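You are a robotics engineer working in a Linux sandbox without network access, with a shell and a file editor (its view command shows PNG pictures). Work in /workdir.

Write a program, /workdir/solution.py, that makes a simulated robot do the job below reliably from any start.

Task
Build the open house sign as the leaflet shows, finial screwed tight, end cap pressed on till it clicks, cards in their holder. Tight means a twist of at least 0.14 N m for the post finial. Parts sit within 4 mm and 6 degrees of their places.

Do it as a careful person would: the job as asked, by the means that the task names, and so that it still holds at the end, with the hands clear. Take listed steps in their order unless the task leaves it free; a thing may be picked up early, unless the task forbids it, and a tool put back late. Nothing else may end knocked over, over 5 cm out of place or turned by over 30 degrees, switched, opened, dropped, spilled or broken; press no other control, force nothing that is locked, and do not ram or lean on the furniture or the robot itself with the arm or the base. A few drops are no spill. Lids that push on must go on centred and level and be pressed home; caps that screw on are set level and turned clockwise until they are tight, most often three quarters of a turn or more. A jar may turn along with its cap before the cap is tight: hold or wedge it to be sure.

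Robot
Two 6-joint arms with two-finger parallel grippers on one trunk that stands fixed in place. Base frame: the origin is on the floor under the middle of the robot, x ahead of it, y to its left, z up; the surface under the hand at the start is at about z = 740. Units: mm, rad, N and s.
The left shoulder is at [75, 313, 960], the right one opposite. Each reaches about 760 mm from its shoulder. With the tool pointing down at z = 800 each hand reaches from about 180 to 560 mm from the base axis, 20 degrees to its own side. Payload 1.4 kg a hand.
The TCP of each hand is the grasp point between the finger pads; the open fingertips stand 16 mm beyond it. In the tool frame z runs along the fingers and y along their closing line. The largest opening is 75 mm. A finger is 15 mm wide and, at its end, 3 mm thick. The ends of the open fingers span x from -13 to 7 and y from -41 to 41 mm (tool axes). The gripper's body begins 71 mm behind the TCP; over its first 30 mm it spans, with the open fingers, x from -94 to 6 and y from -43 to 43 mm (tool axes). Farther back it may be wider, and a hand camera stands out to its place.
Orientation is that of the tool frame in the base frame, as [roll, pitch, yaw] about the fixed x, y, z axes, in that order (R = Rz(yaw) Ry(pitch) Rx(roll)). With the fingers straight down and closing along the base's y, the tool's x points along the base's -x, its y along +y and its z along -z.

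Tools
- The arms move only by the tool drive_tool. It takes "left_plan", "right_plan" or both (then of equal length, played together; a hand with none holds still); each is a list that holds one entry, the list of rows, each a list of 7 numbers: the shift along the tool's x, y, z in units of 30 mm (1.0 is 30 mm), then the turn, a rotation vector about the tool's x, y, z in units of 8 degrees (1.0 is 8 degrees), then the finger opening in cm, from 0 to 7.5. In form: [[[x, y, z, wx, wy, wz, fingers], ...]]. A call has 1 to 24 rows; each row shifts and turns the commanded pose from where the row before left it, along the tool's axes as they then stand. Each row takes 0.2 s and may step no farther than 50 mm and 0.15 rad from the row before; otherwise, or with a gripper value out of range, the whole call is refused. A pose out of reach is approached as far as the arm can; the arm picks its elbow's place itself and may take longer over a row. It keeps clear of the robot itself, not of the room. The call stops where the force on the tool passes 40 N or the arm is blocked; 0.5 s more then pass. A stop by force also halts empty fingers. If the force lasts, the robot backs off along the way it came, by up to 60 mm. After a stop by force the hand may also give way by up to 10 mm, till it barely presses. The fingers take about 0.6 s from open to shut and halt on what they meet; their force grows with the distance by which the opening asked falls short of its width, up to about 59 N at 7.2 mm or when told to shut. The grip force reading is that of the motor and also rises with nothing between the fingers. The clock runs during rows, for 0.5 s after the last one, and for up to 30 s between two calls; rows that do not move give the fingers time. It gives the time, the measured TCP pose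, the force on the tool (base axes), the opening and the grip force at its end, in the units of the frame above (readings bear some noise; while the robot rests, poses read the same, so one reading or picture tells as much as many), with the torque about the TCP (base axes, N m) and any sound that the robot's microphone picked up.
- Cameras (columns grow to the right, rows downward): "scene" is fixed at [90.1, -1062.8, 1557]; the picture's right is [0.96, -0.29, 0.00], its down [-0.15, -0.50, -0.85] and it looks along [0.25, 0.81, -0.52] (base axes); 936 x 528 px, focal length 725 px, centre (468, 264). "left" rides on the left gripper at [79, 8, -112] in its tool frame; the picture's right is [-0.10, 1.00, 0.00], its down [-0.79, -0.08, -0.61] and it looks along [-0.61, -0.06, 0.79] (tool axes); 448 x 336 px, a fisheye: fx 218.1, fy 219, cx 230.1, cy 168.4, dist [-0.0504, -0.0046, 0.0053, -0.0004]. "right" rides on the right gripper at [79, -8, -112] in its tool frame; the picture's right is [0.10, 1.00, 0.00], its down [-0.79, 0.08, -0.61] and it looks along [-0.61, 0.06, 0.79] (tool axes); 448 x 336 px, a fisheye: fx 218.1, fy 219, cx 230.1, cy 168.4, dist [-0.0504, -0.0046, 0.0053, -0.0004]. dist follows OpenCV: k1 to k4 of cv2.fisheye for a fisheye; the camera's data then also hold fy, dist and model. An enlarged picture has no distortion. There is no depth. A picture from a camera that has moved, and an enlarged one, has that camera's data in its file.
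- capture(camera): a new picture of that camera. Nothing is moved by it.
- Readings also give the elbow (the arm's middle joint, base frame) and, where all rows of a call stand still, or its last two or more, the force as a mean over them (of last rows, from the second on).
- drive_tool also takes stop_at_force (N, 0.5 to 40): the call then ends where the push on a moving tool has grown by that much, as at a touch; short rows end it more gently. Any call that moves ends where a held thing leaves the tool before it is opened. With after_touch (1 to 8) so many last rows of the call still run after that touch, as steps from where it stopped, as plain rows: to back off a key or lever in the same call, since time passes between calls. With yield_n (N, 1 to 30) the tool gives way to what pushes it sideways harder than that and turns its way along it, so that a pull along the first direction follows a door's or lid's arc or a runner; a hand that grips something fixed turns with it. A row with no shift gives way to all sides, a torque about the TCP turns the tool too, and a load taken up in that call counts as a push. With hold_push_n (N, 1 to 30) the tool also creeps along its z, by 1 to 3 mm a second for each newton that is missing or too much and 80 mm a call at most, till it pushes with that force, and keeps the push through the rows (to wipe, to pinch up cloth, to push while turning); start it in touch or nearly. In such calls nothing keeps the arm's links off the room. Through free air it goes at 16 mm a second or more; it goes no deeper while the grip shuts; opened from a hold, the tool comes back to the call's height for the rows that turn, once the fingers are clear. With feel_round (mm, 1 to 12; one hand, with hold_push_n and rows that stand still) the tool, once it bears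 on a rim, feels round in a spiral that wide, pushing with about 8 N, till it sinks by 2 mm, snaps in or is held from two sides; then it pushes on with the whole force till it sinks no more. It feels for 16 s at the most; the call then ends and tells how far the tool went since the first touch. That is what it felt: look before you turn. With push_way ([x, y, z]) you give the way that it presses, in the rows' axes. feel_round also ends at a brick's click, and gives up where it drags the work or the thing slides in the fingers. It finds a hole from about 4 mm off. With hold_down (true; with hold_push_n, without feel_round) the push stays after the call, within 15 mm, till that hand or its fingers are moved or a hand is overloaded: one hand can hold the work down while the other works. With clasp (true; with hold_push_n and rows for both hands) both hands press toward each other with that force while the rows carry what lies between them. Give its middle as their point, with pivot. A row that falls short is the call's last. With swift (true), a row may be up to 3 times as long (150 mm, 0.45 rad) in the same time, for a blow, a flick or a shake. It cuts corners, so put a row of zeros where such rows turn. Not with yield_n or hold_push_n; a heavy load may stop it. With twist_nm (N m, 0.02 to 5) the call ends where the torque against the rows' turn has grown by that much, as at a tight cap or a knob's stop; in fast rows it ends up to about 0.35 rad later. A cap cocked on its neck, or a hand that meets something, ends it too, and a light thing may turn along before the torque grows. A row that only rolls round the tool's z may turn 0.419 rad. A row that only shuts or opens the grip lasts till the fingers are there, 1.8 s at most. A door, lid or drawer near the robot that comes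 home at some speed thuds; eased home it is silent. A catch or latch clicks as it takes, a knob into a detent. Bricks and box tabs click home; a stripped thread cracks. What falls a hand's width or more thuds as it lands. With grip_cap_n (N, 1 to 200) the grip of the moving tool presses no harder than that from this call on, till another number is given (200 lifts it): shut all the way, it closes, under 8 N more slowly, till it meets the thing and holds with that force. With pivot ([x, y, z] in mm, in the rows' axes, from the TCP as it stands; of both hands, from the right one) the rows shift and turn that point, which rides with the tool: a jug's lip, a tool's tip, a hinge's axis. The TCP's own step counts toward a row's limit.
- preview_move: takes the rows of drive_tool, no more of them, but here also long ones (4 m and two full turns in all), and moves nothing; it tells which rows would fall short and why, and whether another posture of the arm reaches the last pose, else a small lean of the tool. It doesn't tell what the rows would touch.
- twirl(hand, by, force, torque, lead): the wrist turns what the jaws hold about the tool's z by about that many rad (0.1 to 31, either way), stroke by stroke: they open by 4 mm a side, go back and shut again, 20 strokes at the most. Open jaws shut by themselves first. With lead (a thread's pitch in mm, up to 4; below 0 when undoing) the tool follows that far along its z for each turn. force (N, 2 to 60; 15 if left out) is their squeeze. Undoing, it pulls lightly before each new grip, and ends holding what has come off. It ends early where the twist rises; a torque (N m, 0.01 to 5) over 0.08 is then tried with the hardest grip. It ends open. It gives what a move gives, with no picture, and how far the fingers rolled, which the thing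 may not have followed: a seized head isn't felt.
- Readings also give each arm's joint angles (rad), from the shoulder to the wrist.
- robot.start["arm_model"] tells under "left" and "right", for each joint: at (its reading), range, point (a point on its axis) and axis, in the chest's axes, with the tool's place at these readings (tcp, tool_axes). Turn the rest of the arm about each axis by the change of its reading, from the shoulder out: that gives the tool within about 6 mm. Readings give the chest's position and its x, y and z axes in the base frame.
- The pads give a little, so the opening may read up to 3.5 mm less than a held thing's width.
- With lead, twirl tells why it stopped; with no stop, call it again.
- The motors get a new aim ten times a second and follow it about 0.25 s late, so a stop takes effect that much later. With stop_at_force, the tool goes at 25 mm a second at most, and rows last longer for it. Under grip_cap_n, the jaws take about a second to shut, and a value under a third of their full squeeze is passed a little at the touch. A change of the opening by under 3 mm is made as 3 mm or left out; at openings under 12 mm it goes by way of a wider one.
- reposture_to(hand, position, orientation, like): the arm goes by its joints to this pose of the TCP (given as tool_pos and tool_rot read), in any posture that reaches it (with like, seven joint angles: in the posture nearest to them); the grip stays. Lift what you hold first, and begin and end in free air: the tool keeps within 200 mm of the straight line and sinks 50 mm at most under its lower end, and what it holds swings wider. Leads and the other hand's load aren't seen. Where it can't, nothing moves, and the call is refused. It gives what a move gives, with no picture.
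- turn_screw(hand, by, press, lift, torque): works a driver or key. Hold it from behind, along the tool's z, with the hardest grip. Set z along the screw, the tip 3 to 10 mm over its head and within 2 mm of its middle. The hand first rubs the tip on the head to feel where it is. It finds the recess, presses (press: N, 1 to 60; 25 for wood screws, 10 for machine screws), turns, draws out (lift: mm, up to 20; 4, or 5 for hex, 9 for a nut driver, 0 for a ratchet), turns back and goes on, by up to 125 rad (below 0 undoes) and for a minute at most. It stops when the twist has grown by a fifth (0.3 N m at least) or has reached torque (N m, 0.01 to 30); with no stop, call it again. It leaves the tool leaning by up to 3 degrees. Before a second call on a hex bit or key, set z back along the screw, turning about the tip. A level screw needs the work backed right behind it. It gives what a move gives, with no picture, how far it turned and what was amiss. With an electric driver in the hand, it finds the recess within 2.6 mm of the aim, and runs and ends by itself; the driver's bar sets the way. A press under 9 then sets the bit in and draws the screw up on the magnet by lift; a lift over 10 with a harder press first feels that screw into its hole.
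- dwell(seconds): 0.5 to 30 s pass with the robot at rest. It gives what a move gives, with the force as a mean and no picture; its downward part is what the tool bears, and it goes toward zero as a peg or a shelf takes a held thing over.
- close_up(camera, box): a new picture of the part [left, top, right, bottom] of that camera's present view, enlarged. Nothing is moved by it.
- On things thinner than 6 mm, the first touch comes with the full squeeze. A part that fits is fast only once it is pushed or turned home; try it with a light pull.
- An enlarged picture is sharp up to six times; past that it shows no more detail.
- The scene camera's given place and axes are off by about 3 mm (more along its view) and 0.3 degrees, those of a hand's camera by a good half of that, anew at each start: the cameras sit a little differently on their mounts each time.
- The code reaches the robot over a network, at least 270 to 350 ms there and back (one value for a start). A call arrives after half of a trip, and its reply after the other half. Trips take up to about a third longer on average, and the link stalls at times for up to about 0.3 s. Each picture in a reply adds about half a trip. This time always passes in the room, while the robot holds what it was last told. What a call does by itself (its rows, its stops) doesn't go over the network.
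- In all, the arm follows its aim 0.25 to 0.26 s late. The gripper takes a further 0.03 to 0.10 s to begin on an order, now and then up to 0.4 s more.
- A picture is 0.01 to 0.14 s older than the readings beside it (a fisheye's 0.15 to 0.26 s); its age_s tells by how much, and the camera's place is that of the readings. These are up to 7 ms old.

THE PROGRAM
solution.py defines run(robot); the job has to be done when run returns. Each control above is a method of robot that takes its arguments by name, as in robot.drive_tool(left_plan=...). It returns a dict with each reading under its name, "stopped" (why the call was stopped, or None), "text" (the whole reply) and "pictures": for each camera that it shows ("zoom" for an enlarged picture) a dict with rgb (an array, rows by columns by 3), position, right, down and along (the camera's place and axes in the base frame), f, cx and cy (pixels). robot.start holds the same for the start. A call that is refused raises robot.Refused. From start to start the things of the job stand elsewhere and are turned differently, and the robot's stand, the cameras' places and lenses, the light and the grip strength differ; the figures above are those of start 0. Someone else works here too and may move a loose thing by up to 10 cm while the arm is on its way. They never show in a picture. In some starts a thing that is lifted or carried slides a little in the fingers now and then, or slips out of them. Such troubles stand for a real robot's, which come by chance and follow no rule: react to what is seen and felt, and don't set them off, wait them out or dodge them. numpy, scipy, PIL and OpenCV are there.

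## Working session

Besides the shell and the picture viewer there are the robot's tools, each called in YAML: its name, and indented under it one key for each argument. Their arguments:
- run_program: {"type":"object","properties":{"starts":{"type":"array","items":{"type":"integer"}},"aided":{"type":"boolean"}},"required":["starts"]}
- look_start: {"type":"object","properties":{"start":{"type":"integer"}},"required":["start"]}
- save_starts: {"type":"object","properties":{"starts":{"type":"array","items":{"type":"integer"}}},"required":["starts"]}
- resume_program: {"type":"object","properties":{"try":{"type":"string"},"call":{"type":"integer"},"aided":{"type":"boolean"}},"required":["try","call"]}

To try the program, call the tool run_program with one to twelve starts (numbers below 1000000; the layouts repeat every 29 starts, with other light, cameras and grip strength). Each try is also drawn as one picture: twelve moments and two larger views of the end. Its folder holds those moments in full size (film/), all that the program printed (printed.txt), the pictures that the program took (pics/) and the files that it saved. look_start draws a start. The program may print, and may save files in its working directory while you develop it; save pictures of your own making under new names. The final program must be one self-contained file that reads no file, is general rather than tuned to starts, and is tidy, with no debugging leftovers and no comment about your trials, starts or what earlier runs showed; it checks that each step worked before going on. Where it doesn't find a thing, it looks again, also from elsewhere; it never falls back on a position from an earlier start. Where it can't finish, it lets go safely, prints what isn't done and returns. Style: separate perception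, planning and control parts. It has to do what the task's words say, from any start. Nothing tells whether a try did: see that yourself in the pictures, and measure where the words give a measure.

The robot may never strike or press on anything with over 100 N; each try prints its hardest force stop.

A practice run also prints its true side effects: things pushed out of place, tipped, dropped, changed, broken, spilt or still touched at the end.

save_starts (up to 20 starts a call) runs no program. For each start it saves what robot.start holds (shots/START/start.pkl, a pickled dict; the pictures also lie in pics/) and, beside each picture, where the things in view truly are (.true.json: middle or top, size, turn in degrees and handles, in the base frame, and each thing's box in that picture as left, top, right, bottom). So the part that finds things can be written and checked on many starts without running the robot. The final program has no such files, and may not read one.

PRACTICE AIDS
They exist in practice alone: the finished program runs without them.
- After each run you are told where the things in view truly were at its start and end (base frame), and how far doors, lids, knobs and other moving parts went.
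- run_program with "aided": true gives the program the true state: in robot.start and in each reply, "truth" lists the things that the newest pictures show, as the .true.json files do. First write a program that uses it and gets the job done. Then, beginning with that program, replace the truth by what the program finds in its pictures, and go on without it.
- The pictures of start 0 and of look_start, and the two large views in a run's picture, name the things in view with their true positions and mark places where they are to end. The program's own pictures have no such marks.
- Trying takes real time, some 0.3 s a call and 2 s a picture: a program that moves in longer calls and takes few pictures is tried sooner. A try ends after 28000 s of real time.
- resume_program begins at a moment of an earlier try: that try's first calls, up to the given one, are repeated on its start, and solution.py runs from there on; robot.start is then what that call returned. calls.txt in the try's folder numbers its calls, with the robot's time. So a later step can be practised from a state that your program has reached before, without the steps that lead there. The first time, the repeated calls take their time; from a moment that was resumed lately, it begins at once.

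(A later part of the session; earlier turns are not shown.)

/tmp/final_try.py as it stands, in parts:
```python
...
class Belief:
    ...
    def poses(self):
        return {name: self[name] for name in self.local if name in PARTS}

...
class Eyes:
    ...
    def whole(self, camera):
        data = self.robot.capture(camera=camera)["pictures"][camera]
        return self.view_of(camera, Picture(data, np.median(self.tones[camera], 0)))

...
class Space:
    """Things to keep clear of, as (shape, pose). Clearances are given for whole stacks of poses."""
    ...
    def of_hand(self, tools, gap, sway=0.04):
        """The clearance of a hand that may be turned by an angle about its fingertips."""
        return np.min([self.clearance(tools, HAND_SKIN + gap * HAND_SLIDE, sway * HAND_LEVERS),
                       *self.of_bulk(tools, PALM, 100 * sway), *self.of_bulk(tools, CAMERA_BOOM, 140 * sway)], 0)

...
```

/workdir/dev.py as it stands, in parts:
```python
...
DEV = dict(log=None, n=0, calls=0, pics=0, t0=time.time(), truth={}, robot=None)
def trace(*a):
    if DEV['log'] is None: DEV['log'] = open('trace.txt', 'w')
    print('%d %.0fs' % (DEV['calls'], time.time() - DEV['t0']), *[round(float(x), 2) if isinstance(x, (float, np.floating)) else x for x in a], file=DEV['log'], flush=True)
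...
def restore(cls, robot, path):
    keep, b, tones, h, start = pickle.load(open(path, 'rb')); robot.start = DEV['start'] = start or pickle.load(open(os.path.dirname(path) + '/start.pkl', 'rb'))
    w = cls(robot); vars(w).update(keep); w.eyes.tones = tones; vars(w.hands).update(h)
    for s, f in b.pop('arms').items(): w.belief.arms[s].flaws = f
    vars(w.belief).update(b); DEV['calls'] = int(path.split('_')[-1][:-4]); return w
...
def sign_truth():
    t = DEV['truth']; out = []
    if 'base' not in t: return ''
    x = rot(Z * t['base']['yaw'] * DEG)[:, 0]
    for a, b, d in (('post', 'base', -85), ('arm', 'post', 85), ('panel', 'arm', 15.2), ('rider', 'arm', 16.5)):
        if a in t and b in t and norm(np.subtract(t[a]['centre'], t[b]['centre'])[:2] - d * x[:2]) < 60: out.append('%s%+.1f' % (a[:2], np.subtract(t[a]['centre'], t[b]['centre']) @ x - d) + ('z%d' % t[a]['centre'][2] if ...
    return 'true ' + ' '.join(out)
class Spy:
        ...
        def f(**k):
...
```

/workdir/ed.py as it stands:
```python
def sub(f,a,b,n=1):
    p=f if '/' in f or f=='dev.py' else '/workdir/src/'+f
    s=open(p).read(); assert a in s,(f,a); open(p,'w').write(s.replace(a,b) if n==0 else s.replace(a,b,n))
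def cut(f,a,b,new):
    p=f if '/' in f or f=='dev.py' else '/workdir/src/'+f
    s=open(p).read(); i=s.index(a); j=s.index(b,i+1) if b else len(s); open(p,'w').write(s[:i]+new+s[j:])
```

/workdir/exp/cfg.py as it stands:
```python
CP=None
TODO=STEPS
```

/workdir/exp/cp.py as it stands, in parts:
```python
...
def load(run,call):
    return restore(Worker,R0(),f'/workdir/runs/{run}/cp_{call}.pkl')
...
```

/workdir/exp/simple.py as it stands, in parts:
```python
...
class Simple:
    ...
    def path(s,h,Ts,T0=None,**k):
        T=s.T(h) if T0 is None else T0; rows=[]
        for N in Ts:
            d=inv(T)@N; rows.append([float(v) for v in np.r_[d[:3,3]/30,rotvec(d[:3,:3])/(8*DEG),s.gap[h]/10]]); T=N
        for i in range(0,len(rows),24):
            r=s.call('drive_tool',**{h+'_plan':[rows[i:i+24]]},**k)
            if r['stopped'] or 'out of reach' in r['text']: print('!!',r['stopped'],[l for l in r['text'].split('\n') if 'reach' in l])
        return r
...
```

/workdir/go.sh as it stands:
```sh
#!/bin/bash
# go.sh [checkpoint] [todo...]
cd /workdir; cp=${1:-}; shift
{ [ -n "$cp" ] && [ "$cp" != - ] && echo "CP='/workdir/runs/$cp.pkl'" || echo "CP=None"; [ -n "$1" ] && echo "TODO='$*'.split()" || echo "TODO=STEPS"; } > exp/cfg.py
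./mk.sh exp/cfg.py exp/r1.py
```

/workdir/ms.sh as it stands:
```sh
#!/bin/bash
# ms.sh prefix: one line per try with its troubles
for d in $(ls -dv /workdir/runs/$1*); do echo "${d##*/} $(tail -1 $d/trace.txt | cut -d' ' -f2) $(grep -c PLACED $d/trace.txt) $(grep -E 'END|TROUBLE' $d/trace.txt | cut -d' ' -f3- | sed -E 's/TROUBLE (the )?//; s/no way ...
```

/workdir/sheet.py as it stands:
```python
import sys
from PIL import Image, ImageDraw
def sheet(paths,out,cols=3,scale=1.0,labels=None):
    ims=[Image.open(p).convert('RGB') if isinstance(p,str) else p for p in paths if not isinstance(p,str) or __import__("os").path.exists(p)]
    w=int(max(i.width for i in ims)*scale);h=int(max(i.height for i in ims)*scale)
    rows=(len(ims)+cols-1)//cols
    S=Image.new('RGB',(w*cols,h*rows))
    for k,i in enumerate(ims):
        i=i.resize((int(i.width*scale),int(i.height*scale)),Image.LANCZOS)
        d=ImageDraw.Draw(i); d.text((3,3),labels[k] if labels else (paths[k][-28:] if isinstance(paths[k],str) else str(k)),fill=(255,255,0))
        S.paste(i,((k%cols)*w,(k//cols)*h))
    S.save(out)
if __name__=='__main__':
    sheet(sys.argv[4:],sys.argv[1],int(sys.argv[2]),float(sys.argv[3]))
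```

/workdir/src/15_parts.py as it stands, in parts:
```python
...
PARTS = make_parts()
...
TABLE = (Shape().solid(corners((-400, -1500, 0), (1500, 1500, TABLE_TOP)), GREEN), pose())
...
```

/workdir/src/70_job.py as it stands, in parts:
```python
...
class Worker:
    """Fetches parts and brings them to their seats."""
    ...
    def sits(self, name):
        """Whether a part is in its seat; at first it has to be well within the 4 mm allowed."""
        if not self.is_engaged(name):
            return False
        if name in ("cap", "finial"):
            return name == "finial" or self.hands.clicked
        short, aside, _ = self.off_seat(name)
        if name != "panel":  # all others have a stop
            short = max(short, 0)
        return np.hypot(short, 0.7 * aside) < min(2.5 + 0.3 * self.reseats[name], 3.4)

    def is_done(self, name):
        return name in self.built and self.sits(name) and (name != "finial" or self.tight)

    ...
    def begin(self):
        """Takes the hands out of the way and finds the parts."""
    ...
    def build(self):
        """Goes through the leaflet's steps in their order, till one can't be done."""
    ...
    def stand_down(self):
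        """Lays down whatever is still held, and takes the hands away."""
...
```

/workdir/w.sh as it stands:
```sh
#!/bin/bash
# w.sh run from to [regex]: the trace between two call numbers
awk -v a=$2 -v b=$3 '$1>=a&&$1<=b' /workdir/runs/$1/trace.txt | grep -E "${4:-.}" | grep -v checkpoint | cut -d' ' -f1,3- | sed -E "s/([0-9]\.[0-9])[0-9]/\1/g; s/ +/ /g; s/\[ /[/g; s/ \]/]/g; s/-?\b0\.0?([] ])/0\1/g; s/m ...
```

```bash
cd /workdir && cat > /tmp/e.py <<'EOF'
from ed import sub,cut
sub('src/70_job.py','''            short = max(short, 0)
''','''            short = max(short, 0)
        if PARTS[name].travel > 20:  # a deep seat leaves no room beside the way
            aside = 0
''')
EOF
PYTHONPATH=/workdir python3 /tmp/e.py; cp exp/r1.py exp/r1_full.py; cat > exp/r1.py <<'EOF'
def run(robot):
    try:
        w=restore(Worker,Spy(robot),CP) if CP else Worker(Spy(robot))
        DEV['todo']=TODO; CP or w.begin(); w.build(); w.stand_down()
        w.eyes.whole('scene'); trace('END undone',[n for n in TODO if not w.is_done(n)],sign_truth())
    except (Trouble,SystemExit) as e: trace('END',repr(e)); print(repr(e))
    except Exception as e: trace('END CRASH',repr(e),[(f.name,f.lineno) for f in traceback.extract_tb(e.__traceback__)[::-1][:6]])
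EOF
./go.sh -; grep -h "reseat" runs/0{48,49,50}*/trace.txt | grep MOVE | cut -d' ' -f4- | sort | cut -c1-60; rm -rf runs/050_*/pics runs/050_*/film runs/050_*/f*.jpg; du -sh .
```

```text
arm reseat left 0.44 0.26 3.86 1.27
arm reseat left 0.44 3.67 2.15 1.48
arm reseat left 0.45 1.96 2.57 1.2
arm reseat left 0.47 2.65 2.12 1.61
arm reseat left 0.49 0.68 4.86 1.45
arm reseat left 0.5 3.18 1.68 1.22
arm reseat left 0.5 4.23 2.31 1.37
arm reseat left 0.53 1.84 4.16 1.61
arm reseat left 0.53 3.15 1.78 1.32
arm reseat left 3.99 3.28 2.32 1.4
arm reseat left 5.03 0.41 3.73 2.63
arm reseat left 5.99 0.84 3.59 2.62
arm reseat right 0.37 3.13 1.48 1.03
arm reseat right 0.5 2.86 1.04 0.89
arm reseat right 0.53 2.4 1.87 1.47
arm reseat right 0.62 3.38 1.52 1.11
arm reseat right 0.63 2.5 2.08 1.26
arm reseat right 0.64 2.05 3.32 2.63
arm reseat right 0.74 2.18 2.61 1.26
arm reseat right 0.75 1.99 3.43 2.05
arm reseat right 0.85 3.32 2.9 2.27
arm reseat right 0.94 4.19 2.37 1.36
arm reseat right 1.85 3.52 2.39 1.74
arm reseat right 2.08 2.02 2.36 1.57
arm reseat right 2.33 3.15 2.58 1.85
arm reseat right 2.44 2.76 2.03 1.45
arm reseat right 2.5 2.14 2.64 1.82
arm reseat right 2.54 2.66 2.94 1.92
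arm reseat right 2.56 3.48 2.63 1.61
arm reseat right 2.59 3.9 3.12 2.03
arm reseat right 2.96 3.64 2.77 1.84
arm reseat right 3.03 0.8 3.42 2.55
arm reseat right 3.07 2.46 1.86 1.32
arm reseat right 3.24 2.56 2.44 1.64
arm reseat right 3.33 2.77 2.82 1.89
arm reseat right 3.52 1.79 4.01 2.77
arm reseat right 3.56 3.34 2.5 1.7
arm reseat right 3.68 3.21 2.31 1.58
arm reseat right 3.69 1.21 3.32 2.37
arm reseat right 4.01 2.28 2.76 1.95
arm reseat right 4.08 1.35 3.86 2.54
arm reseat right 8.71 2.44 2.68 1.55
panel reseat right 1.74 2.97 0.88 0.65
panel reseat right 1.89 -3.09 0.48 0.43
panel reseat right 2.05 -2.81 1.04 0.46
panel reseat right 2.06 4.73 1.26 1.1
panel reseat right 2.07 -3.14 0.32 0.27
panel reseat right 2.07 -3.51 0.56 0.41
panel reseat right 2.12 -2.66 0.43 0.73
panel reseat right 2.2 -3.43 0.16 0.5
panel reseat right 2.2 3.17 0.47 0.59
panel reseat right 2.21 -19.96 0.55 0.06
panel reseat right 2.39 -7.18 0.09 0.36
panel reseat right 2.42 -4.4 0.24 0.26
panel reseat right 2.45 -4.65 0.17 0.68
panel reseat right 2.55 -4.52 0.11 0.49
panel reseat right 2.6 -2.53 0.39 1.06
panel reseat right 2.62 7.3 1.88 1.79
panel reseat right 2.68 -5.02 1.65 1.82
panel reseat right 2.82 7.14 0.1 0.67
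panel reseat right 2.84 -4.92 0.21 1.09
panel reseat right 2.88 2.34 1.5 1.16
panel reseat right 2.93 6.31 0.51 0.33
panel reseat right 3.35 2.5 0.13 0.55
panel reseat right 3.77 -2.73 1.21 0.59
panel reseat right 3.88 -3.26 0.49 0.39
panel reseat right 3.89 -7.13 0.47 0.39
panel reseat right 4.21 -2.88 0.62 1.09
panel reseat right 4.47 3.18 1.29 1.02
panel reseat right 4.54 -4.15 0.19 0.51
panel reseat right 4.54 -5.46 0.25 0.27
panel reseat right 4.67 -8.43 0.49 1.13
panel reseat right 6.21 -2.49 0.34 0.43
peg reseat left 11.2 0.64 4.94 0.85
832M	.
```

```bash
cd /workdir && cat > /tmp/e.py <<'EOF'
from ed import sub,cut
sub('src/70_job.py','''        if PARTS[name].travel > 20:  # a deep seat leaves no room beside the way
''','''        if name == "peg":  # its hole leaves no room beside the way
''')
EOF
PYTHONPATH=/workdir python3 /tmp/e.py; ./go.sh -; python3 -c "
import solution"
```

```text
(no output)
```

run_program:
  starts: [100,82,30,33,34,35,36,37,38,56,57,69]
  aided: true

```text
start 100: the program ran to its end; ended at 1916 s after 1142 calls; force stops 0; side effects: none; picture: runs/051_start100/film.png
truly, at the start (base frame, mm): sign post middle [325.0, -69.0, 754.0], turned -100.0 degrees; sign arm middle [390.0, -427.0, 754.0], turned -89.0 degrees; brass locking peg middle [386.0, -174.0, 760.0], turned 23.0 degrees; hanging sign panel middle [544.0, 104.0, 806.0], turned -73.0 degrees; rider strip middle [496.0, 116.0, 764.0], turned -73.0 degrees; card holder middle [661.0, -282.0, 754.0], turned 116.0 degrees; sales card pack middle [696.0, 20.0, 765.0], turned 43.0 degrees; arm end cap middle [525.0, -394.0, 749.0], turned -81.0 degrees; post finial middle [286.0, -324.0, 755.0], turned -150.0 degrees; sign base middle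 [520.0, -225.0, 768.0], turned -90.0 degrees; sign parts rack middle [504.0, 91.0, 749.0], turned -73.0 degrees
truly, at the end (base frame, mm): sign post middle [507.0, -140.0, 858.0], turned -92.0 degrees; sign arm middle [504.0, -225.0, 908.0], turned 101.0 degrees; brass locking peg middle [508.0, -116.0, 919.0], turned -172.0 degrees; hanging sign panel middle [504.0, -238.0, 863.0], turned -92.0 degrees; rider strip middle [504.0, -242.0, 929.0], turned -92.0 degrees; card holder middle [442.0, -161.0, 771.0], turned 88.0 degrees; sales card pack middle [443.0, -161.0, 786.0], turned 88.0 degrees; arm end cap middle [500.0, -350.0, 904.0], turned 179.0 degrees; post finial middle [507.0, -141.0, 973.0], turned 173.0 degrees
truly, parts that move: back door lever turns from 0 (shut) to 40 (open) degrees: -0 at the start, -0 to -0 on the way, -0 at the end

start 82: the program ran to its end; ended at 1643 s after 1082 calls; force stops 0; side effects: none; picture: runs/051_start82/film.png
truly, at the start (base frame, mm): sign post middle [248.0, 72.0, 754.0], turned -95.0 degrees; sign arm middle [318.0, -65.0, 754.0], turned -89.0 degrees; brass locking peg middle [353.0, -148.0, 760.0], turned 44.0 degrees; hanging sign panel middle [505.0, 299.0, 806.0], turned -77.0 degrees; rider strip middle [458.0, 315.0, 764.0], turned -77.0 degrees; card holder middle [479.0, -374.0, 754.0], turned 157.0 degrees; sales card pack middle [691.0, 162.0, 765.0], turned 47.0 degrees; arm end cap middle [254.0, -184.0, 749.0], turned 15.0 degrees; post finial middle [470.0, -236.0, 755.0], turned -64.0 degrees; sign base middle [470.0, -25.0, 768.0], turned -90.0 degrees; sign parts rack middle [464.0, 290.0, 749.0], turned -77.0 degrees
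truly, at the end (base frame, mm): sign post middle [495.0, 59.0, 858.0], turned 90.0 degrees; sign arm middle [495.0, -26.0, 908.0], turned 90.0 degrees; brass locking peg middle [496.0, 84.0, 919.0], turned 8.0 degrees; hanging sign panel middle [496.0, -38.0, 863.0], turned -90.0 degrees; rider strip middle [495.0, -44.0, 929.0], turned -90.0 degrees; card holder middle [431.0, 35.0, 771.0], turned -90.0 degrees; sales card pack middle [431.0, 34.0, 786.0], turned -90.0 degrees; arm end cap middle [495.0, -151.0, 903.0], turned 179.0 degrees; post finial middle [495.0, 58.0, 974.0], turned 109.0 degrees

start 30: the program ran to its end; ended at 1758 s after 1089 calls; force stops 0; side effects: none; picture: runs/051_start30/film.png
truly, at the start (base frame, mm): sign post middle [395.0, 77.0, 754.0], turned -85.0 degrees; sign arm middle [326.0, -295.0, 754.0], turned -92.0 degrees; brass locking peg middle [332.0, -122.0, 760.0], turned 149.0 degrees; hanging sign panel middle [607.0, 99.0, 806.0], turned -83.0 degrees; rider strip middle [562.0, 120.0, 764.0], turned -83.0 degrees; card holder middle [390.0, -526.0, 754.0], turned 82.0 degrees; sales card pack middle [607.0, -115.0, 765.0], turned 46.0 degrees; arm end cap middle [449.0, -359.0, 749.0], turned 95.0 degrees; post finial middle [558.0, -358.0, 755.0], turned 155.0 degrees; sign base middle [470.0, -175.0, 768.0], turned -90.0 degrees; sign leaflet middle [766.0, -449.0, 873.0], turned -90.0 degrees
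truly, at the end (base frame, mm): sign post middle [494.0, -90.0, 858.0], turned 91.0 degrees; sign arm middle [494.0, -176.0, 908.0], turned 91.0 degrees; brass locking peg middle [494.0, -67.0, 919.0], turned 124.0 degrees; hanging sign panel middle [495.0, -191.0, 863.0], turned -89.0 degrees; rider strip middle [494.0, -194.0, 929.0], turned -90.0 degrees; card holder middle [431.0, -115.0, 771.0], turned 91.0 degrees; sales card pack middle [431.0, -114.0, 786.0], turned -89.0 degrees; arm end cap middle [494.0, -301.0, 904.0], turned 0.0 degrees; post finial middle [494.0, -92.0, 973.0], turned 157.0 degrees
truly, parts that move: back door lever turns from 0 (shut) to 40 (open) degrees: -0 at the start, -0 to -0 on the way, -0 at the end
At the arm: the arm isn't where it should lie.

start 33: the program ran to its end; ended at 2487 s after 1771 calls; force stops 0; side effects: none; picture: runs/051_start33/film.png
truly, at the start (base frame, mm): sign post middle [293.0, 71.0, 754.0], turned -59.0 degrees; sign arm middle [339.0, -243.0, 754.0], turned -96.0 degrees; brass locking peg middle [634.0, -91.0, 760.0], turned -130.0 degrees; hanging sign panel middle [542.0, 219.0, 806.0], turned -82.0 degrees; rider strip middle [497.0, 238.0, 764.0], turned -82.0 degrees; card holder middle [269.0, -182.0, 754.0], turned -110.0 degrees; sales card pack middle [640.0, 17.0, 765.0], turned 137.0 degrees; arm end cap middle [401.0, -251.0, 749.0], turned 6.0 degrees; post finial middle [248.0, -82.0, 755.0], turned 154.0 degrees; sign parts rack middle [501.0, 213.0, 749.0], turned -82.0 degrees; sign base middle [470.0, -75.0, 768.0], turned -90.0 degrees
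truly, at the end (base frame, mm): sign post middle [495.0, 9.0, 858.0], turned -90.0 degrees; sign arm middle [495.0, -77.0, 908.0], turned 89.0 degrees; brass locking peg middle [495.0, 32.0, 919.0], turned 31.0 degrees; hanging sign panel middle [495.0, -92.0, 863.0], turned -91.0 degrees; rider strip middle [495.0, -95.0, 929.0], turned -90.0 degrees; card holder middle [431.0, -15.0, 771.0], turned 91.0 degrees; sales card pack middle [432.0, -14.0, 786.0], turned 91.0 degrees; arm end cap middle [495.0, -202.0, 904.0], turned 0.0 degrees; post finial middle [495.0, 8.0, 974.0], turned 17.0 degrees
At the peg: a move was stopped: stopped in row 22 (right hand): the held thing left the tool; the commanded pose is now the measured one.
At the panel: a move was stopped: stopped in row 5 (left hand): the held thing left the tool; the commanded pose is now the measured one.
At the panel: the panel isn't found.
At the cards: the cards isn't seen in the hand as it was taken.
At the cards: the cards isn't seen in the hand as it was taken.

start 34: the program ran to its end; ended at 1702 s after 1090 calls; force stops 0; side effects: none; picture: runs/051_start34/film.png
truly, at the start (base frame, mm): sign post middle [327.0, 95.0, 754.0], turned -82.0 degrees; sign arm middle [386.0, -201.0, 754.0], turned -93.0 degrees; brass locking peg middle [321.0, 241.0, 760.0], turned -56.0 degrees; hanging sign panel middle [547.0, 242.0, 806.0], turned -87.0 degrees; rider strip middle [503.0, 265.0, 764.0], turned -87.0 degrees; card holder middle [567.0, -302.0, 754.0], turned 23.0 degrees; sales card pack middle [661.0, 243.0, 765.0], turned 174.0 degrees; arm end cap middle [450.0, -274.0, 749.0], turned -93.0 degrees; post finial middle [301.0, -283.0, 755.0],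 turned -136.0 degrees; sign parts rack middle [505.0, 239.0, 749.0], turned -87.0 degrees; sign base middle [520.0, -75.0, 768.0], turned -90.0 degrees
truly, at the end (base frame, mm): sign post middle [511.0, 8.0, 858.0], turned 85.0 degrees; sign arm middle [503.0, -78.0, 908.0], turned 85.0 degrees; brass locking peg middle [514.0, 31.0, 919.0], turned -63.0 degrees; hanging sign panel middle [502.0, -94.0, 863.0], turned -96.0 degrees; rider strip middle [502.0, -96.0, 929.0], turned -95.0 degrees; card holder middle [445.0, -11.0, 771.0], turned 85.0 degrees; sales card pack middle [445.0, -10.0, 786.0], turned 86.0 degrees; arm end cap middle [491.0, -202.0, 904.0], turned 178.0 degrees; post finial middle [511.0, 7.0, 973.0], turned 123.0 degrees

start 35: the program ran to its end; ended at 2170 s after 1421 calls; force stops 0; side effects: none; picture: runs/051_start35/film.png
truly, at the start (base frame, mm): sign post middle [310.0, 19.0, 754.0], turned -120.0 degrees; sign arm middle [352.0, -331.0, 754.0], turned -87.0 degrees; brass locking peg middle [610.0, -145.0, 760.0], turned 31.0 degrees; hanging sign panel middle [624.0, 126.0, 806.0], turned -75.0 degrees; rider strip middle [577.0, 140.0, 764.0], turned -75.0 degrees; card holder middle [515.0, -479.0, 754.0], turned -99.0 degrees; sales card pack middle [704.0, -115.0, 765.0], turned 145.0 degrees; arm end cap middle [510.0, -379.0, 749.0], turned -50.0 degrees; post finial middle [244.0, -293.0, 755.0], turned -132.0 degrees; sign base middle [470.0, -175.0, 768.0], turned -90.0 degrees; sign parts rack middle [584.0, 115.0, 749.0], turned -75.0 degrees
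truly, at the end (base frame, mm): sign post middle [496.0, -91.0, 858.0], turned 90.0 degrees; sign arm middle [496.0, -177.0, 908.0], turned 101.0 degrees; brass locking peg middle [497.0, -68.0, 919.0], turned -148.0 degrees; hanging sign panel middle [495.0, -192.0, 863.0], turned -90.0 degrees; rider strip middle [496.0, -195.0, 929.0], turned -90.0 degrees; card holder middle [432.0, -115.0, 771.0], turned -90.0 degrees; sales card pack middle [433.0, -115.0, 786.0], turned -90.0 degrees; arm end cap middle [495.0, -302.0, 904.0], turned 179.0 degrees; post finial middle [496.0, -92.0, 973.0], turned 157.0 degrees
truly, parts that move: back door lever turns from 0 (shut) to 40 (open) degrees: -0 at the start, -0 to -0 on the way, -0 at the end
At the holder: the holder doesn't go in.
At the holder: the holder doesn't go in.

start 36: the program ran to its end; ended at 1565 s after 996 calls; force stops 0; side effects: none; picture: runs/051_start36/film.png
truly, at the start (base frame, mm): sign post middle [290.0, 144.0, 754.0], turned -91.0 degrees; sign arm middle [358.0, -130.0, 754.0], turned -82.0 degrees; brass locking peg middle [296.0, 321.0, 760.0], turned 55.0 degrees; hanging sign panel middle [468.0, 267.0, 806.0], turned -97.0 degrees; rider strip middle [429.0, 298.0, 764.0], turned -97.0 degrees; card holder middle [496.0, -323.0, 754.0], turned 78.0 degrees; sales card pack middle [658.0, 108.0, 765.0], turned 18.0 degrees; arm end cap middle [596.0, -40.0, 749.0], turned 20.0 degrees; post finial middle [609.0, -171.0, 755.0], turned 164.0 degrees; sign parts rack middle [426.0, 272.0, 749.0], turned -97.0 degrees; sign base middle [470.0, 25.0, 768.0], turned -90.0 degrees
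truly, at the end (base frame, mm): sign post middle [495.0, 109.0, 858.0], turned 90.0 degrees; sign arm middle [494.0, 23.0, 908.0], turned 93.0 degrees; brass locking peg middle [495.0, 133.0, 919.0], turned 6.0 degrees; hanging sign panel middle [494.0, 9.0, 863.0], turned -90.0 degrees; rider strip middle [494.0, 5.0, 929.0], turned -91.0 degrees; card holder middle [431.0, 85.0, 771.0], turned 90.0 degrees; sales card pack middle [430.0, 86.0, 786.0], turned -90.0 degrees; arm end cap middle [492.0, -102.0, 904.0], turned 171.0 degrees; post finial middle [495.0, 108.0, 974.0], turned -72.0 degrees

start 37: the program ran to its end; ended at 1561 s after 941 calls; force stops 0; side effects: none; picture: runs/051_start37/film.png
truly, at the start (base frame, mm): sign post middle [328.0, 100.0, 754.0], turned -72.0 degrees; sign arm middle [349.0, -169.0, 754.0], turned -84.0 degrees; brass locking peg middle [583.0, 28.0, 760.0], turned -94.0 degrees; hanging sign panel middle [548.0, 203.0, 806.0], turned -119.0 degrees; rider strip middle [524.0, 246.0, 764.0], turned -119.0 degrees; card holder middle [362.0, -406.0, 754.0], turned -134.0 degrees; sales card pack middle [346.0, 304.0, 765.0], turned 57.0 degrees; arm end cap middle [243.0, -260.0, 749.0], turned 163.0 degrees; post finial middle [407.0, -328.0, 755.0], turned -83.0 degrees; sign base middle [470.0, -75.0, 768.0], turned -90.0 degrees; sign parts rack middle [511.0, 223.0, 749.0], turned -119.0 degrees; sign leaflet middle [666.0, -314.0, 873.0], turned -86.0 degrees
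truly, at the end (base frame, mm): sign post middle [495.0, 9.0, 858.0], turned -90.0 degrees; sign arm middle [495.0, -76.0, 908.0], turned 90.0 degrees; brass locking peg middle [495.0, 33.0, 919.0], turned 146.0 degrees; hanging sign panel middle [496.0, -92.0, 863.0], turned -90.0 degrees; rider strip middle [495.0, -94.0, 929.0], turned -90.0 degrees; card holder middle [431.0, -15.0, 771.0], turned -90.0 degrees; sales card pack middle [431.0, -14.0, 786.0], turned -90.0 degrees; arm end cap middle [495.0, -201.0, 904.0], turned 0.0 degrees; post finial middle [495.0, 8.0, 973.0], turned 129.0 degrees

start 38: the program ran to its end; ended at 1444 s after 1004 calls; force stops 0; side effects: none; picture: runs/051_start38/film.png
truly, at the start (base frame, mm): sign post middle [387.0, 138.0, 754.0], turned -96.0 degrees; sign arm middle [394.0, -190.0, 754.0], turned -81.0 degrees; brass locking peg middle [451.0, -114.0, 760.0], turned -161.0 degrees; hanging sign panel middle [616.0, 225.0, 806.0], turned -89.0 degrees; rider strip middle [573.0, 250.0, 764.0], turned -89.0 degrees; card holder middle [697.0, 48.0, 754.0], turned -122.0 degrees; sales card pack middle [468.0, 87.0, 765.0], turned 73.0 degrees; arm end cap middle [680.0, -139.0, 749.0], turned 170.0 degrees; post finial middle [476.0, -239.0, 755.0], turned -162.0 degrees; sign parts rack middle [574.0, 224.0, 749.0], turned -89.0 degrees; sign base middle [570.0, -25.0, 768.0], turned -90.0 degrees
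truly, at the end (base frame, mm): sign post middle [589.0, 48.0, 858.0], turned -99.0 degrees; sign arm middle [577.0, -37.0, 908.0], turned 81.0 degrees; brass locking peg middle [593.0, 71.0, 919.0], turned 100.0 degrees; hanging sign panel middle [574.0, -55.0, 863.0], turned -98.0 degrees; rider strip middle [573.0, 250.0, 764.0], turned -89.0 degrees; card holder middle [735.0, 31.0, 753.0], turned -94.0 degrees; sales card pack middle [468.0, 87.0, 765.0], turned 73.0 degrees; arm end cap middle [388.0, -152.0, 749.0], turned -4.0 degrees; post finial middle [476.0, -239.0, 755.0], turned -162.0 degrees
At the holder: the fingers shut to 0 mm on the holder.
At the holder: no way is found to bring the holder to its place.
At the holder: no way is found to bring the holder to its place.
At the holder: no way is found to bring the holder to its place.
At the cap: the cap isn't where it should lie.
At the cap: the post can't be held.
At the cap: the post can't be held.
At the cap: the post can't be held.
At the cap: the post can't be held.
At the cap: the post can't be held.
At the cap: the post can't be held.

start 56: the program ran to its end; ended at 1743 s after 1064 calls; force stops 0; side effects: none; picture: runs/051_start56/film.png
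truly, at the start (base frame, mm): sign post middle [276.0, -91.0, 754.0], turned -91.0 degrees; sign arm middle [358.0, -242.0, 754.0], turned -90.0 degrees; brass locking peg middle [523.0, -335.0, 760.0], turned -155.0 degrees; hanging sign panel middle [515.0, 76.0, 806.0], turned -94.0 degrees; rider strip middle [475.0, 105.0, 764.0], turned -94.0 degrees; card holder middle [499.0, -433.0, 754.0], turned -66.0 degrees; sales card pack middle [693.0, 28.0, 765.0], turned 93.0 degrees; arm end cap middle [423.0, -515.0, 749.0], turned -163.0 degrees; post finial middle [357.0, -565.0, 755.0], turned -103.0 degrees; sign parts rack middle [473.0, 79.0, 749.0], turned -94.0 degrees
truly, at the end (base frame, mm): sign post middle [522.0, -99.0, 858.0], turned -105.0 degrees; sign arm middle [499.0, -182.0, 908.0], turned 75.0 degrees; hanging sign panel middle [494.0, -198.0, 863.0], turned -105.0 degrees; rider strip middle [494.0, -200.0, 929.0], turned -106.0 degrees; card holder middle [454.0, -106.0, 771.0], turned -105.0 degrees; sales card pack middle [454.0, -106.0, 786.0], turned 75.0 degrees; arm end cap middle [464.0, -303.0, 904.0], turned 162.0 degrees; post finial middle [522.0, -101.0, 973.0], turned 113.0 degrees
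At the arm: the right hand can't reach that far.

start 57: the program ran to its end; ended at 1525 s after 961 calls; force stops 0; side effects: none; picture: runs/051_start57/film.png
truly, at the start (base frame, mm): sign post middle [322.0, 52.0, 754.0], turned -69.0 degrees; sign arm middle [286.0, -236.0, 754.0], turned -75.0 degrees; brass locking peg middle [311.0, 280.0, 760.0], turned -112.0 degrees; hanging sign panel middle [498.0, 180.0, 806.0], turned -91.0 degrees; rider strip middle [457.0, 207.0, 764.0], turned -91.0 degrees; card holder middle [374.0, -465.0, 754.0], turned 0.0 degrees; sales card pack middle [563.0, 328.0, 765.0], turned 18.0 degrees; arm end cap middle [483.0, -305.0, 749.0], turned 142.0 degrees; post finial middle [391.0, -329.0, 755.0], turned -149.0 degrees; sign base middle [470.0, -75.0, 768.0], turned -90.0 degrees; sign parts rack middle [456.0, 181.0, 749.0], turned -91.0 degrees
truly, at the end (base frame, mm): sign post middle [495.0, 9.0, 858.0], turned -90.0 degrees; sign arm middle [496.0, -76.0, 908.0], turned 90.0 degrees; brass locking peg middle [495.0, 34.0, 919.0], turned 155.0 degrees; hanging sign panel middle [496.0, -92.0, 863.0], turned -89.0 degrees; rider strip middle [495.0, -94.0, 929.0], turned -90.0 degrees; card holder middle [432.0, -15.0, 771.0], turned 90.0 degrees; sales card pack middle [433.0, -15.0, 786.0], turned -90.0 degrees; arm end cap middle [496.0, -201.0, 903.0], turned -1.0 degrees; post finial middle [495.0, 8.0, 974.0], turned 20.0 degrees

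start 69: the program ran to its end; ended at 1825 s after 1047 calls; force stops 0; side effects: none; picture: runs/051_start69/film.png
truly, at the start (base frame, mm): sign post middle [315.0, 91.0, 754.0], turned -82.0 degrees; sign arm middle [407.0, -109.0, 754.0], turned -99.0 degrees; brass locking peg middle [618.0, 272.0, 760.0], turned 75.0 degrees; hanging sign panel middle [550.0, 301.0, 806.0], turned -83.0 degrees; rider strip middle [506.0, 322.0, 764.0], turned -83.0 degrees; card holder middle [617.0, -326.0, 754.0], turned 92.0 degrees; sales card pack middle [542.0, 207.0, 765.0], turned -178.0 degrees; arm end cap middle [536.0, -415.0, 749.0], turned 96.0 degrees; post finial middle [619.0, -187.0, 755.0], turned -1.0 degrees; sign parts rack middle [509.0, 296.0, 749.0], turned -83.0 degrees; sign base middle [520.0, 25.0, 768.0], turned -90.0 degrees
truly, at the end (base frame, mm): sign post middle [546.0, 109.0, 858.0], turned 90.0 degrees; sign arm middle [547.0, 23.0, 908.0], turned 90.0 degrees; brass locking peg middle [546.0, 132.0, 919.0], turned -61.0 degrees; hanging sign panel middle [548.0, 10.0, 863.0], turned -90.0 degrees; rider strip middle [547.0, 6.0, 929.0], turned -90.0 degrees; card holder middle [483.0, 85.0, 771.0], turned 90.0 degrees; sales card pack middle [483.0, 86.0, 786.0], turned 90.0 degrees; arm end cap middle [548.0, -102.0, 904.0], turned -2.0 degrees; post finial middle [546.0, 107.0, 974.0], turned 18.0 degrees
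```

```bash
cd /workdir; W=330 ./ms.sh 051; grep -E "MOVE|BASE|slide|TROUBLE|FIND" runs/051_start38/trace.txt | sed -n '/BASE/,$p' | cut -d' ' -f1,3- | cut -c1-170 | head -50
```

```text
051_start30 2925s 10 arm isn't where it should lie|END undone [] true po+0.4 ar+1.0 pa-0.2 ri+1.5z929|
051_start33 4185s 11 2 DROP|panel isn't found|2 cards isn't seen in the hand as it was taken|END undone [] true po+1.0 ar+1.0 pa-0.2 ri+1.5z929|
051_start34 3033s 11 END undone [] true po+0.6 ar+1.4 pa+0.8 ri+1.5z929|
051_start35 3753s 13 2 holder doesn't go in|END undone [] true po+1.0 ar+1.0 pa-0.2 ri+1.5z929|
051_start36 2687s 9 END undone [] true po+1.0 ar+1.0 pa-1.2 ri+1.5z929|
051_start37 2673s 9 END undone [] true po+1.0 ar+0.0 pa+0.8 ri+1.5z929|
051_start38 2500s 5 fingers shut to 0 mm on the holder|3 NOWAY holder|cap isn't where it should lie|6 post can't be held|END undone ['panel', 'cap', 'rider', 'finial', 'holder', 'cards'] true po+1.2 ar+0.8 pa+3.0|
051_start56 3124s 8 right hand can't reach that far|END undone [] true po+0.9 ar+1.1 pa+1.5 ri+2.2z929|
051_start57 2603s 10 END undone [] true po+1.0 ar+0.0 pa+0.8 ri+1.5z929|
051_start69 2962s 11 END undone [] true po+1.0 ar+1.0 pa-2.2 ri+0.5z929|
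051_start82 2751s 12 END undone [] true po+1.0 ar+0.0 pa-3.2 ri+1.5z929|
051_start100 3293s 10 END undone [] true po+1.0 ar+0.1 pa-2.2 ri+0.5z929|
48 BASE [-21.   0.  -6.]
48 MOVE holder take left 47.72 2.0 staging
61 TROUBLE the fingers shut to 0 mm on the holder
82 FIND holder 0 0.82 off 4mm 89deg
92 MOVE holder shove None inf 2.0 staging
92 TROUBLE no way is found to bring the holder to its place
114 MOVE post take right 10.68  
129 MOVE post hand over right 8.59  
150 MOVE post place left 0.01  
194 MOVE arm take right 10.6  
210 MOVE arm hand over right 7.88  
232 MOVE arm place left 0.23  
273 MOVE holder shove None inf 2.0 staging
273 TROUBLE no way is found to bring the holder to its place
293 MOVE holder shove None inf 2.0 staging
293 TROUBLE no way is found to bring the holder to its place
327 slide [-20.02  -0.38  -5.96] [-8.79 -5.9  -2.29 -0.03  0.31 -3.54] [3.0, -6.1, -0.1] [-0.14, -0.37, 0.9] 27.6 off 4mm 0deg
329 slide [-9.62  3.48 -0.92] [ 4.64 -4.66 -3.84 -0.28  0.7   2.06] [3.3, -6.5, 1.2] [-0.16, -0.25, 0.92] 27.6 off 4mm 0deg
331 slide [-7.21  4.15  0.02] [10.07 -6.02 -4.74 -0.53  1.16  2.87] [11.2, 0.6, 0.0] [-0.31, -0.38, 0.86] 27.6 off 5mm 0deg
333 slide [-3.37  4.96  1.56] [16.4  -6.56 -4.6  -0.58  1.24  4.13] [7.3, -4.2, 2.1] [-0.22, -0.43, 0.77] 27.6 off 6mm 0deg
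335 slide [-0.68  5.31  2.31] [21.   -7.98 -6.74 -0.72  1.36  4.7 ] [11.0, -1.7, 2.2] [-0.28, -0.43, 0.63] 27.6 off 7mm 0deg
337 slide [-0.14  5.16  2.18] [24.13 -8.43 -7.92 -0.46  1.41  4.13] [8.7, -5.0, 3.7] [-0.21, -0.42, 0.72] 27.6 off 8mm 0deg
360 MOVE peg take right 18.73  
374 MOVE peg set down right 15.19  
387 MOVE peg take left 8.78  
401 MOVE peg place left 2.53  
446 MOVE panel take left 10.8  
462 MOVE panel hand over left 10.28  
481 MOVE panel place right 3.2  
563 MOVE cap take right 11.1  
567 TROUBLE the cap isn't where it should lie
597 FIND cap 0 0.56 off 4mm 7deg
597 MOVE cap take right 6.83  
613 MOVE cap place right 1.4  
640 TROUBLE the post can't be held
679 MOVE cap take right 5.39  
694 MOVE cap place right 1.53  
719 TROUBLE the post can't be held
742 MOVE cap place right 1.94  
768 TROUBLE the post can't be held
805 MOVE cap take right 6.98  
818 MOVE cap place right 2.26  
842 TROUBLE the post can't be held
866 MOVE cap place right 2.86  
887 TROUBLE the post can't be held
925 MOVE cap take right 8.29  
938 MOVE cap place right 4.83  
965 TROUBLE the post can't be held
```

View /workdir/runs/051_start38/film.png

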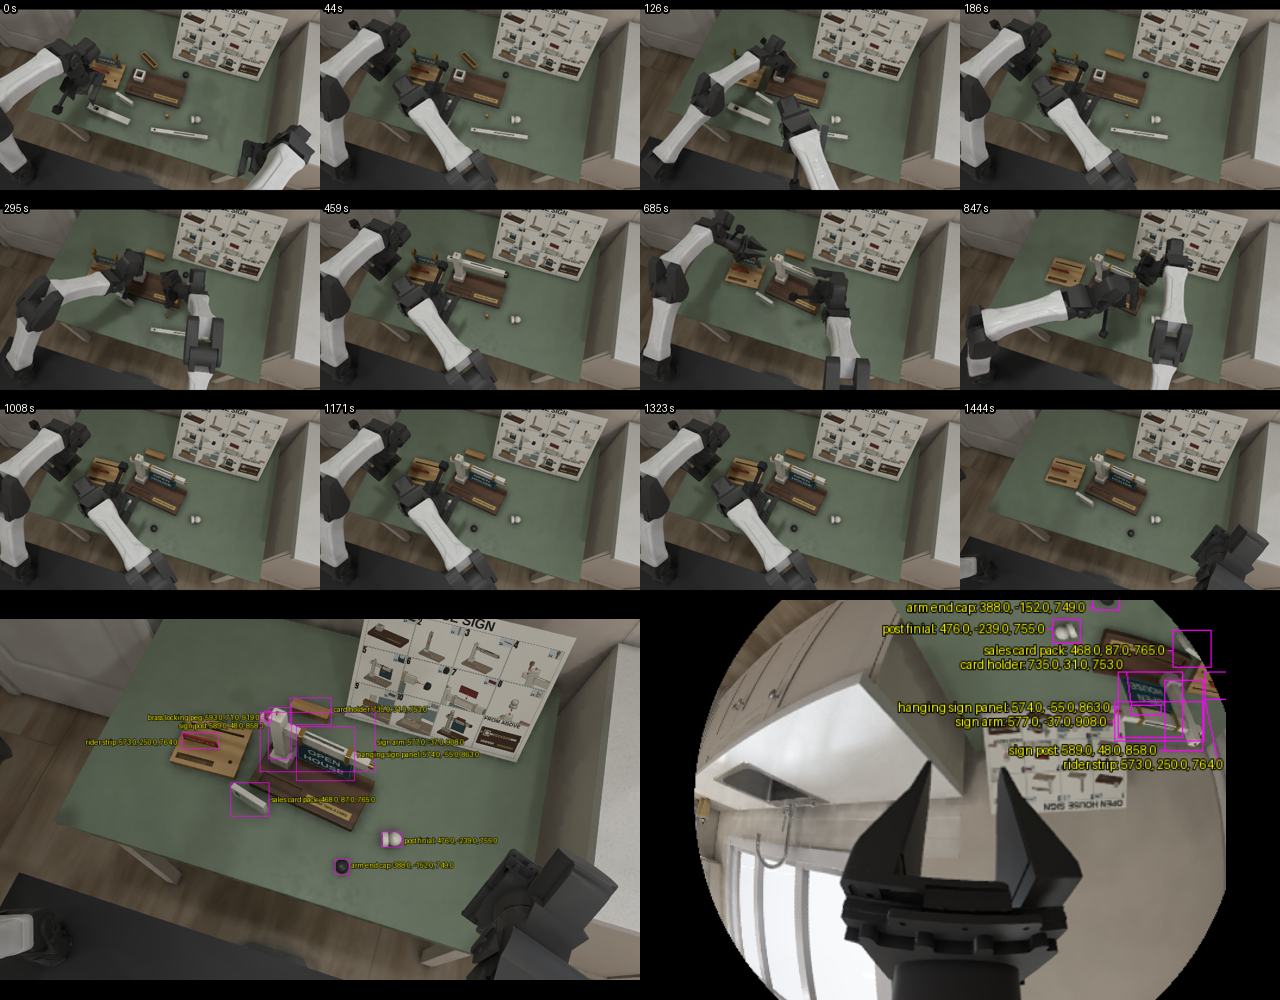

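```bash
cd /workdir && for d in $(ls -d runs/*_start9 runs/*_start67); do echo == $d; grep -E "MOVE (holder|cap)|BASE|TROUBLE|END" $d/trace.txt | cut -d' ' -f1,3- | cut -c1-110 | head -14; done; W=130 ./w.sh 051_start38 48 62; ls runs/051_start38/ | grep cp_ | tr '\n' ' '
```

```text
== runs/039_start9
59 BASE [ 0.  0. -6.]
59 MOVE holder shove None inf 2.0 staging
59 TROUBLE no way is found to bring the holder to its place
123 MOVE holder shove None inf 2.0 staging
123 TROUBLE no way is found to bring the holder to its place
241 MOVE holder shove None inf 2.0 staging
241 TROUBLE no way is found to bring the holder to its place
633 TROUBLE the post doesn't go in
869 TROUBLE the post doesn't go in
1163 MOVE holder shove None inf 2.0 staging
1163 TROUBLE no way is found to bring the holder to its place
1262 MOVE holder shove None inf 2.0 staging
1262 TROUBLE no way is found to bring the holder to its place
1339 MOVE holder shove None inf 2.0 staging
== runs/040_start9
53 BASE [-21.   0.  -3.]
53 MOVE holder take left 33.75  staging
60 TROUBLE the left hand met something
88 MOVE holder take left 33.76  staging
97 TROUBLE the left hand met something
221 TROUBLE the post doesn't go home
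291 TROUBLE the post doesn't go home
361 TROUBLE the post doesn't go home
428 TROUBLE the post doesn't go home
495 TROUBLE the post doesn't go home
564 TROUBLE the post doesn't go home
631 TROUBLE the post doesn't go home
636 END undone ['post', 'arm', 'peg', 'panel', 'cap', 'rider', 'finial', 'holder', 'cards'] true 
== runs/043_start9
== runs/048_start67
48 BASE [-21.   0.  -6.]
48 MOVE holder take left 45.79 2.0 staging
58 TROUBLE the left hand met something
82 MOVE holder take left 46.78 2.0 staging
100 MOVE holder set down left 12.27  staging
261 MOVE cap take right 17.81 2.0 staging
277 MOVE cap set down right 12.19  staging
347 TROUBLE the post is out of its seat, with other parts on it
412 TROUBLE the peg isn't where it should lie
447 TROUBLE the peg isn't where it should lie
757 MOVE cap take right 5.24  
772 MOVE cap place right 1.17  
886 TROUBLE the rider has slid in the hand
920 TROUBLE the rider has slid in the hand
48 #31 base n45 f59 w44 3.1mm 0.4deg
48 #32 base n48 f78 w50 2.4mm 0.3deg
48 #33 finial n83 f59 w40
48 #34 panel n128 f64 w49 0.1mm 0.0deg
48 #35 peg n38 f50 w34
48 #36 holder n136 f61 w42
48 #37 rack n124 f65 w36
48 #38 cards n102 f79 w56 0.0mm 0.1deg
48 #39 rider n45 f55 w39
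48 #40 post n239 f71 w46 0.3mm 0.3deg
48 #41 arm n234 f74 w41 0.1mm 0.2deg
48 #42 cap n36 f79 w40
48 UNSURE 2 []
48 SURVEYED [base 3mm 0deg bench rack 4mm 0deg panel 4mm 1deg rider 4mm 1deg leaflet 2mm 0deg holder 4mm 0deg arm 4mm 0deg cards 3
48 BASE [-21. 0 -6.]
48 MOVE holder take left 47.7 2.0 staging
51 #43 base n123 f39 w32 4.1mm 0.3deg
51 #44 holder n156 f45 w28 0.4mm 0.3deg
52 steer -30.0 [2.0 2.1 1.9] [0 -0.2 0.6]
53 steer -30.0 [0 0.2 -1.3] [0.1 0 0.4]
54 steer -16 [-0.3 -1.3 1.2] [0 -0.3 -0.1]
55 steer -6 [1.6 -1.8 1.5] [-0.1 -0.6 -0.4]
57 #45 base n107 f43 w36 2.6mm 0.2deg
57 #46 holder n158 f72 w35 1.1mm 0.1deg
58 LAG [-4.6 0.8 -6.3 0.3 1.4 0.4] [-0.3 1.3 -0.9 0.6 -0.3 1.8] [-6.6 3.1 3.9]
58 steer 0 [2.1 -1.8 4.2] [-0.3 -0.9 -0.3]
59 LAG [-5.8 1.8 -7.5 0.5 1.7 0.3] [-0.3 1.3 -0.9 0.6 -0.3 1.7] [-7.4 3.4 3.6]
59 steer 0 [2.8 -2.2 4.2] [-0.4 -0.9 -0.1]
60 LAG [-6.6 2.6 -8.7 0.7 2.0 0.3] [-0.3 1.3 -0.9 0.6 -0.3 1.7] [-6.3 3.7 4.3]
60 steer 0 [2.5 -2.1 3.6] [-0.4 -0.7 0]
61 gap 0 5.5
61 TROUBLE the fingers shut to 0 mm on the holder
61 WHERE stage make_move take close_on
cp_129.pkl cp_150.pkl cp_152.pkl cp_194.pkl cp_210.pkl cp_232.pkl cp_236.pkl cp_273.pkl cp_293.pkl cp_374.pkl cp_387.pkl cp_401.pkl cp_403.pkl cp_440.pkl cp_446.pkl cp_462.pkl cp_48.pkl cp_481.pkl cp_484.pkl cp_563.pkl cp_567.pkl cp_61.pkl cp_613.pkl cp_617.pkl cp_640.pkl cp_694.pkl cp_697.pkl cp_719.pkl cp_745.pkl cp_768.pkl cp_818.pkl cp_821.pkl cp_842.pkl cp_868.pkl cp_887.pkl cp_92.pkl cp_938.pkl cp_942.pkl cp_965.pkl cp_986.pkl grep: runs/043_start9/trace.txt: No such file or directory
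```

```bash
cd /workdir && python3 sheet.py v/a.png 1 1 runs/051_start38/f044.jpg runs/051_start38/f046.jpg; cat > exp/t93.py <<'EOF'
import sys; sys.path[:0]=['/workdir','/workdir/exp']
from cp import *
w=load('051_start38',61); B=w.belief
print(B['left'],B['holder'],B['base'],sep='\n')
for n,T in B.poses().items():
    sp=Space([(PARTS[n].shape,T)]); c=sp.of_hand(B['left'][None],26,0)[0]
    if c<25: print(n,c)
print('table',Space([TABLE]).of_hand(B['left'][None],26,0)[0])
EOF
python3 exp/t93.py
```

```text
[[  0.65   0.69   0.32 668.67]
 [  0.73  -0.47  -0.49  44.45]
 [ -0.19   0.55  -0.81 771.51]
 [  0.     0.     0.     1.  ]]
[[ -0.53   0.85   0.   694.48]
 [ -0.85  -0.53   0.    51.1 ]
 [  0.     0.     1.   739.84]
 [  0.     0.     0.     1.  ]]
[[  0.     1.    -0.   567.26]
 [ -1.     0.    -0.   -22.84]
 [ -0.     0.     1.   740.  ]
 [  0.     0.     0.     1.  ]]
base -0.6302986145019531
panel 21.143402099609375
holder 4.142814636230469
table 9.92236328125
```

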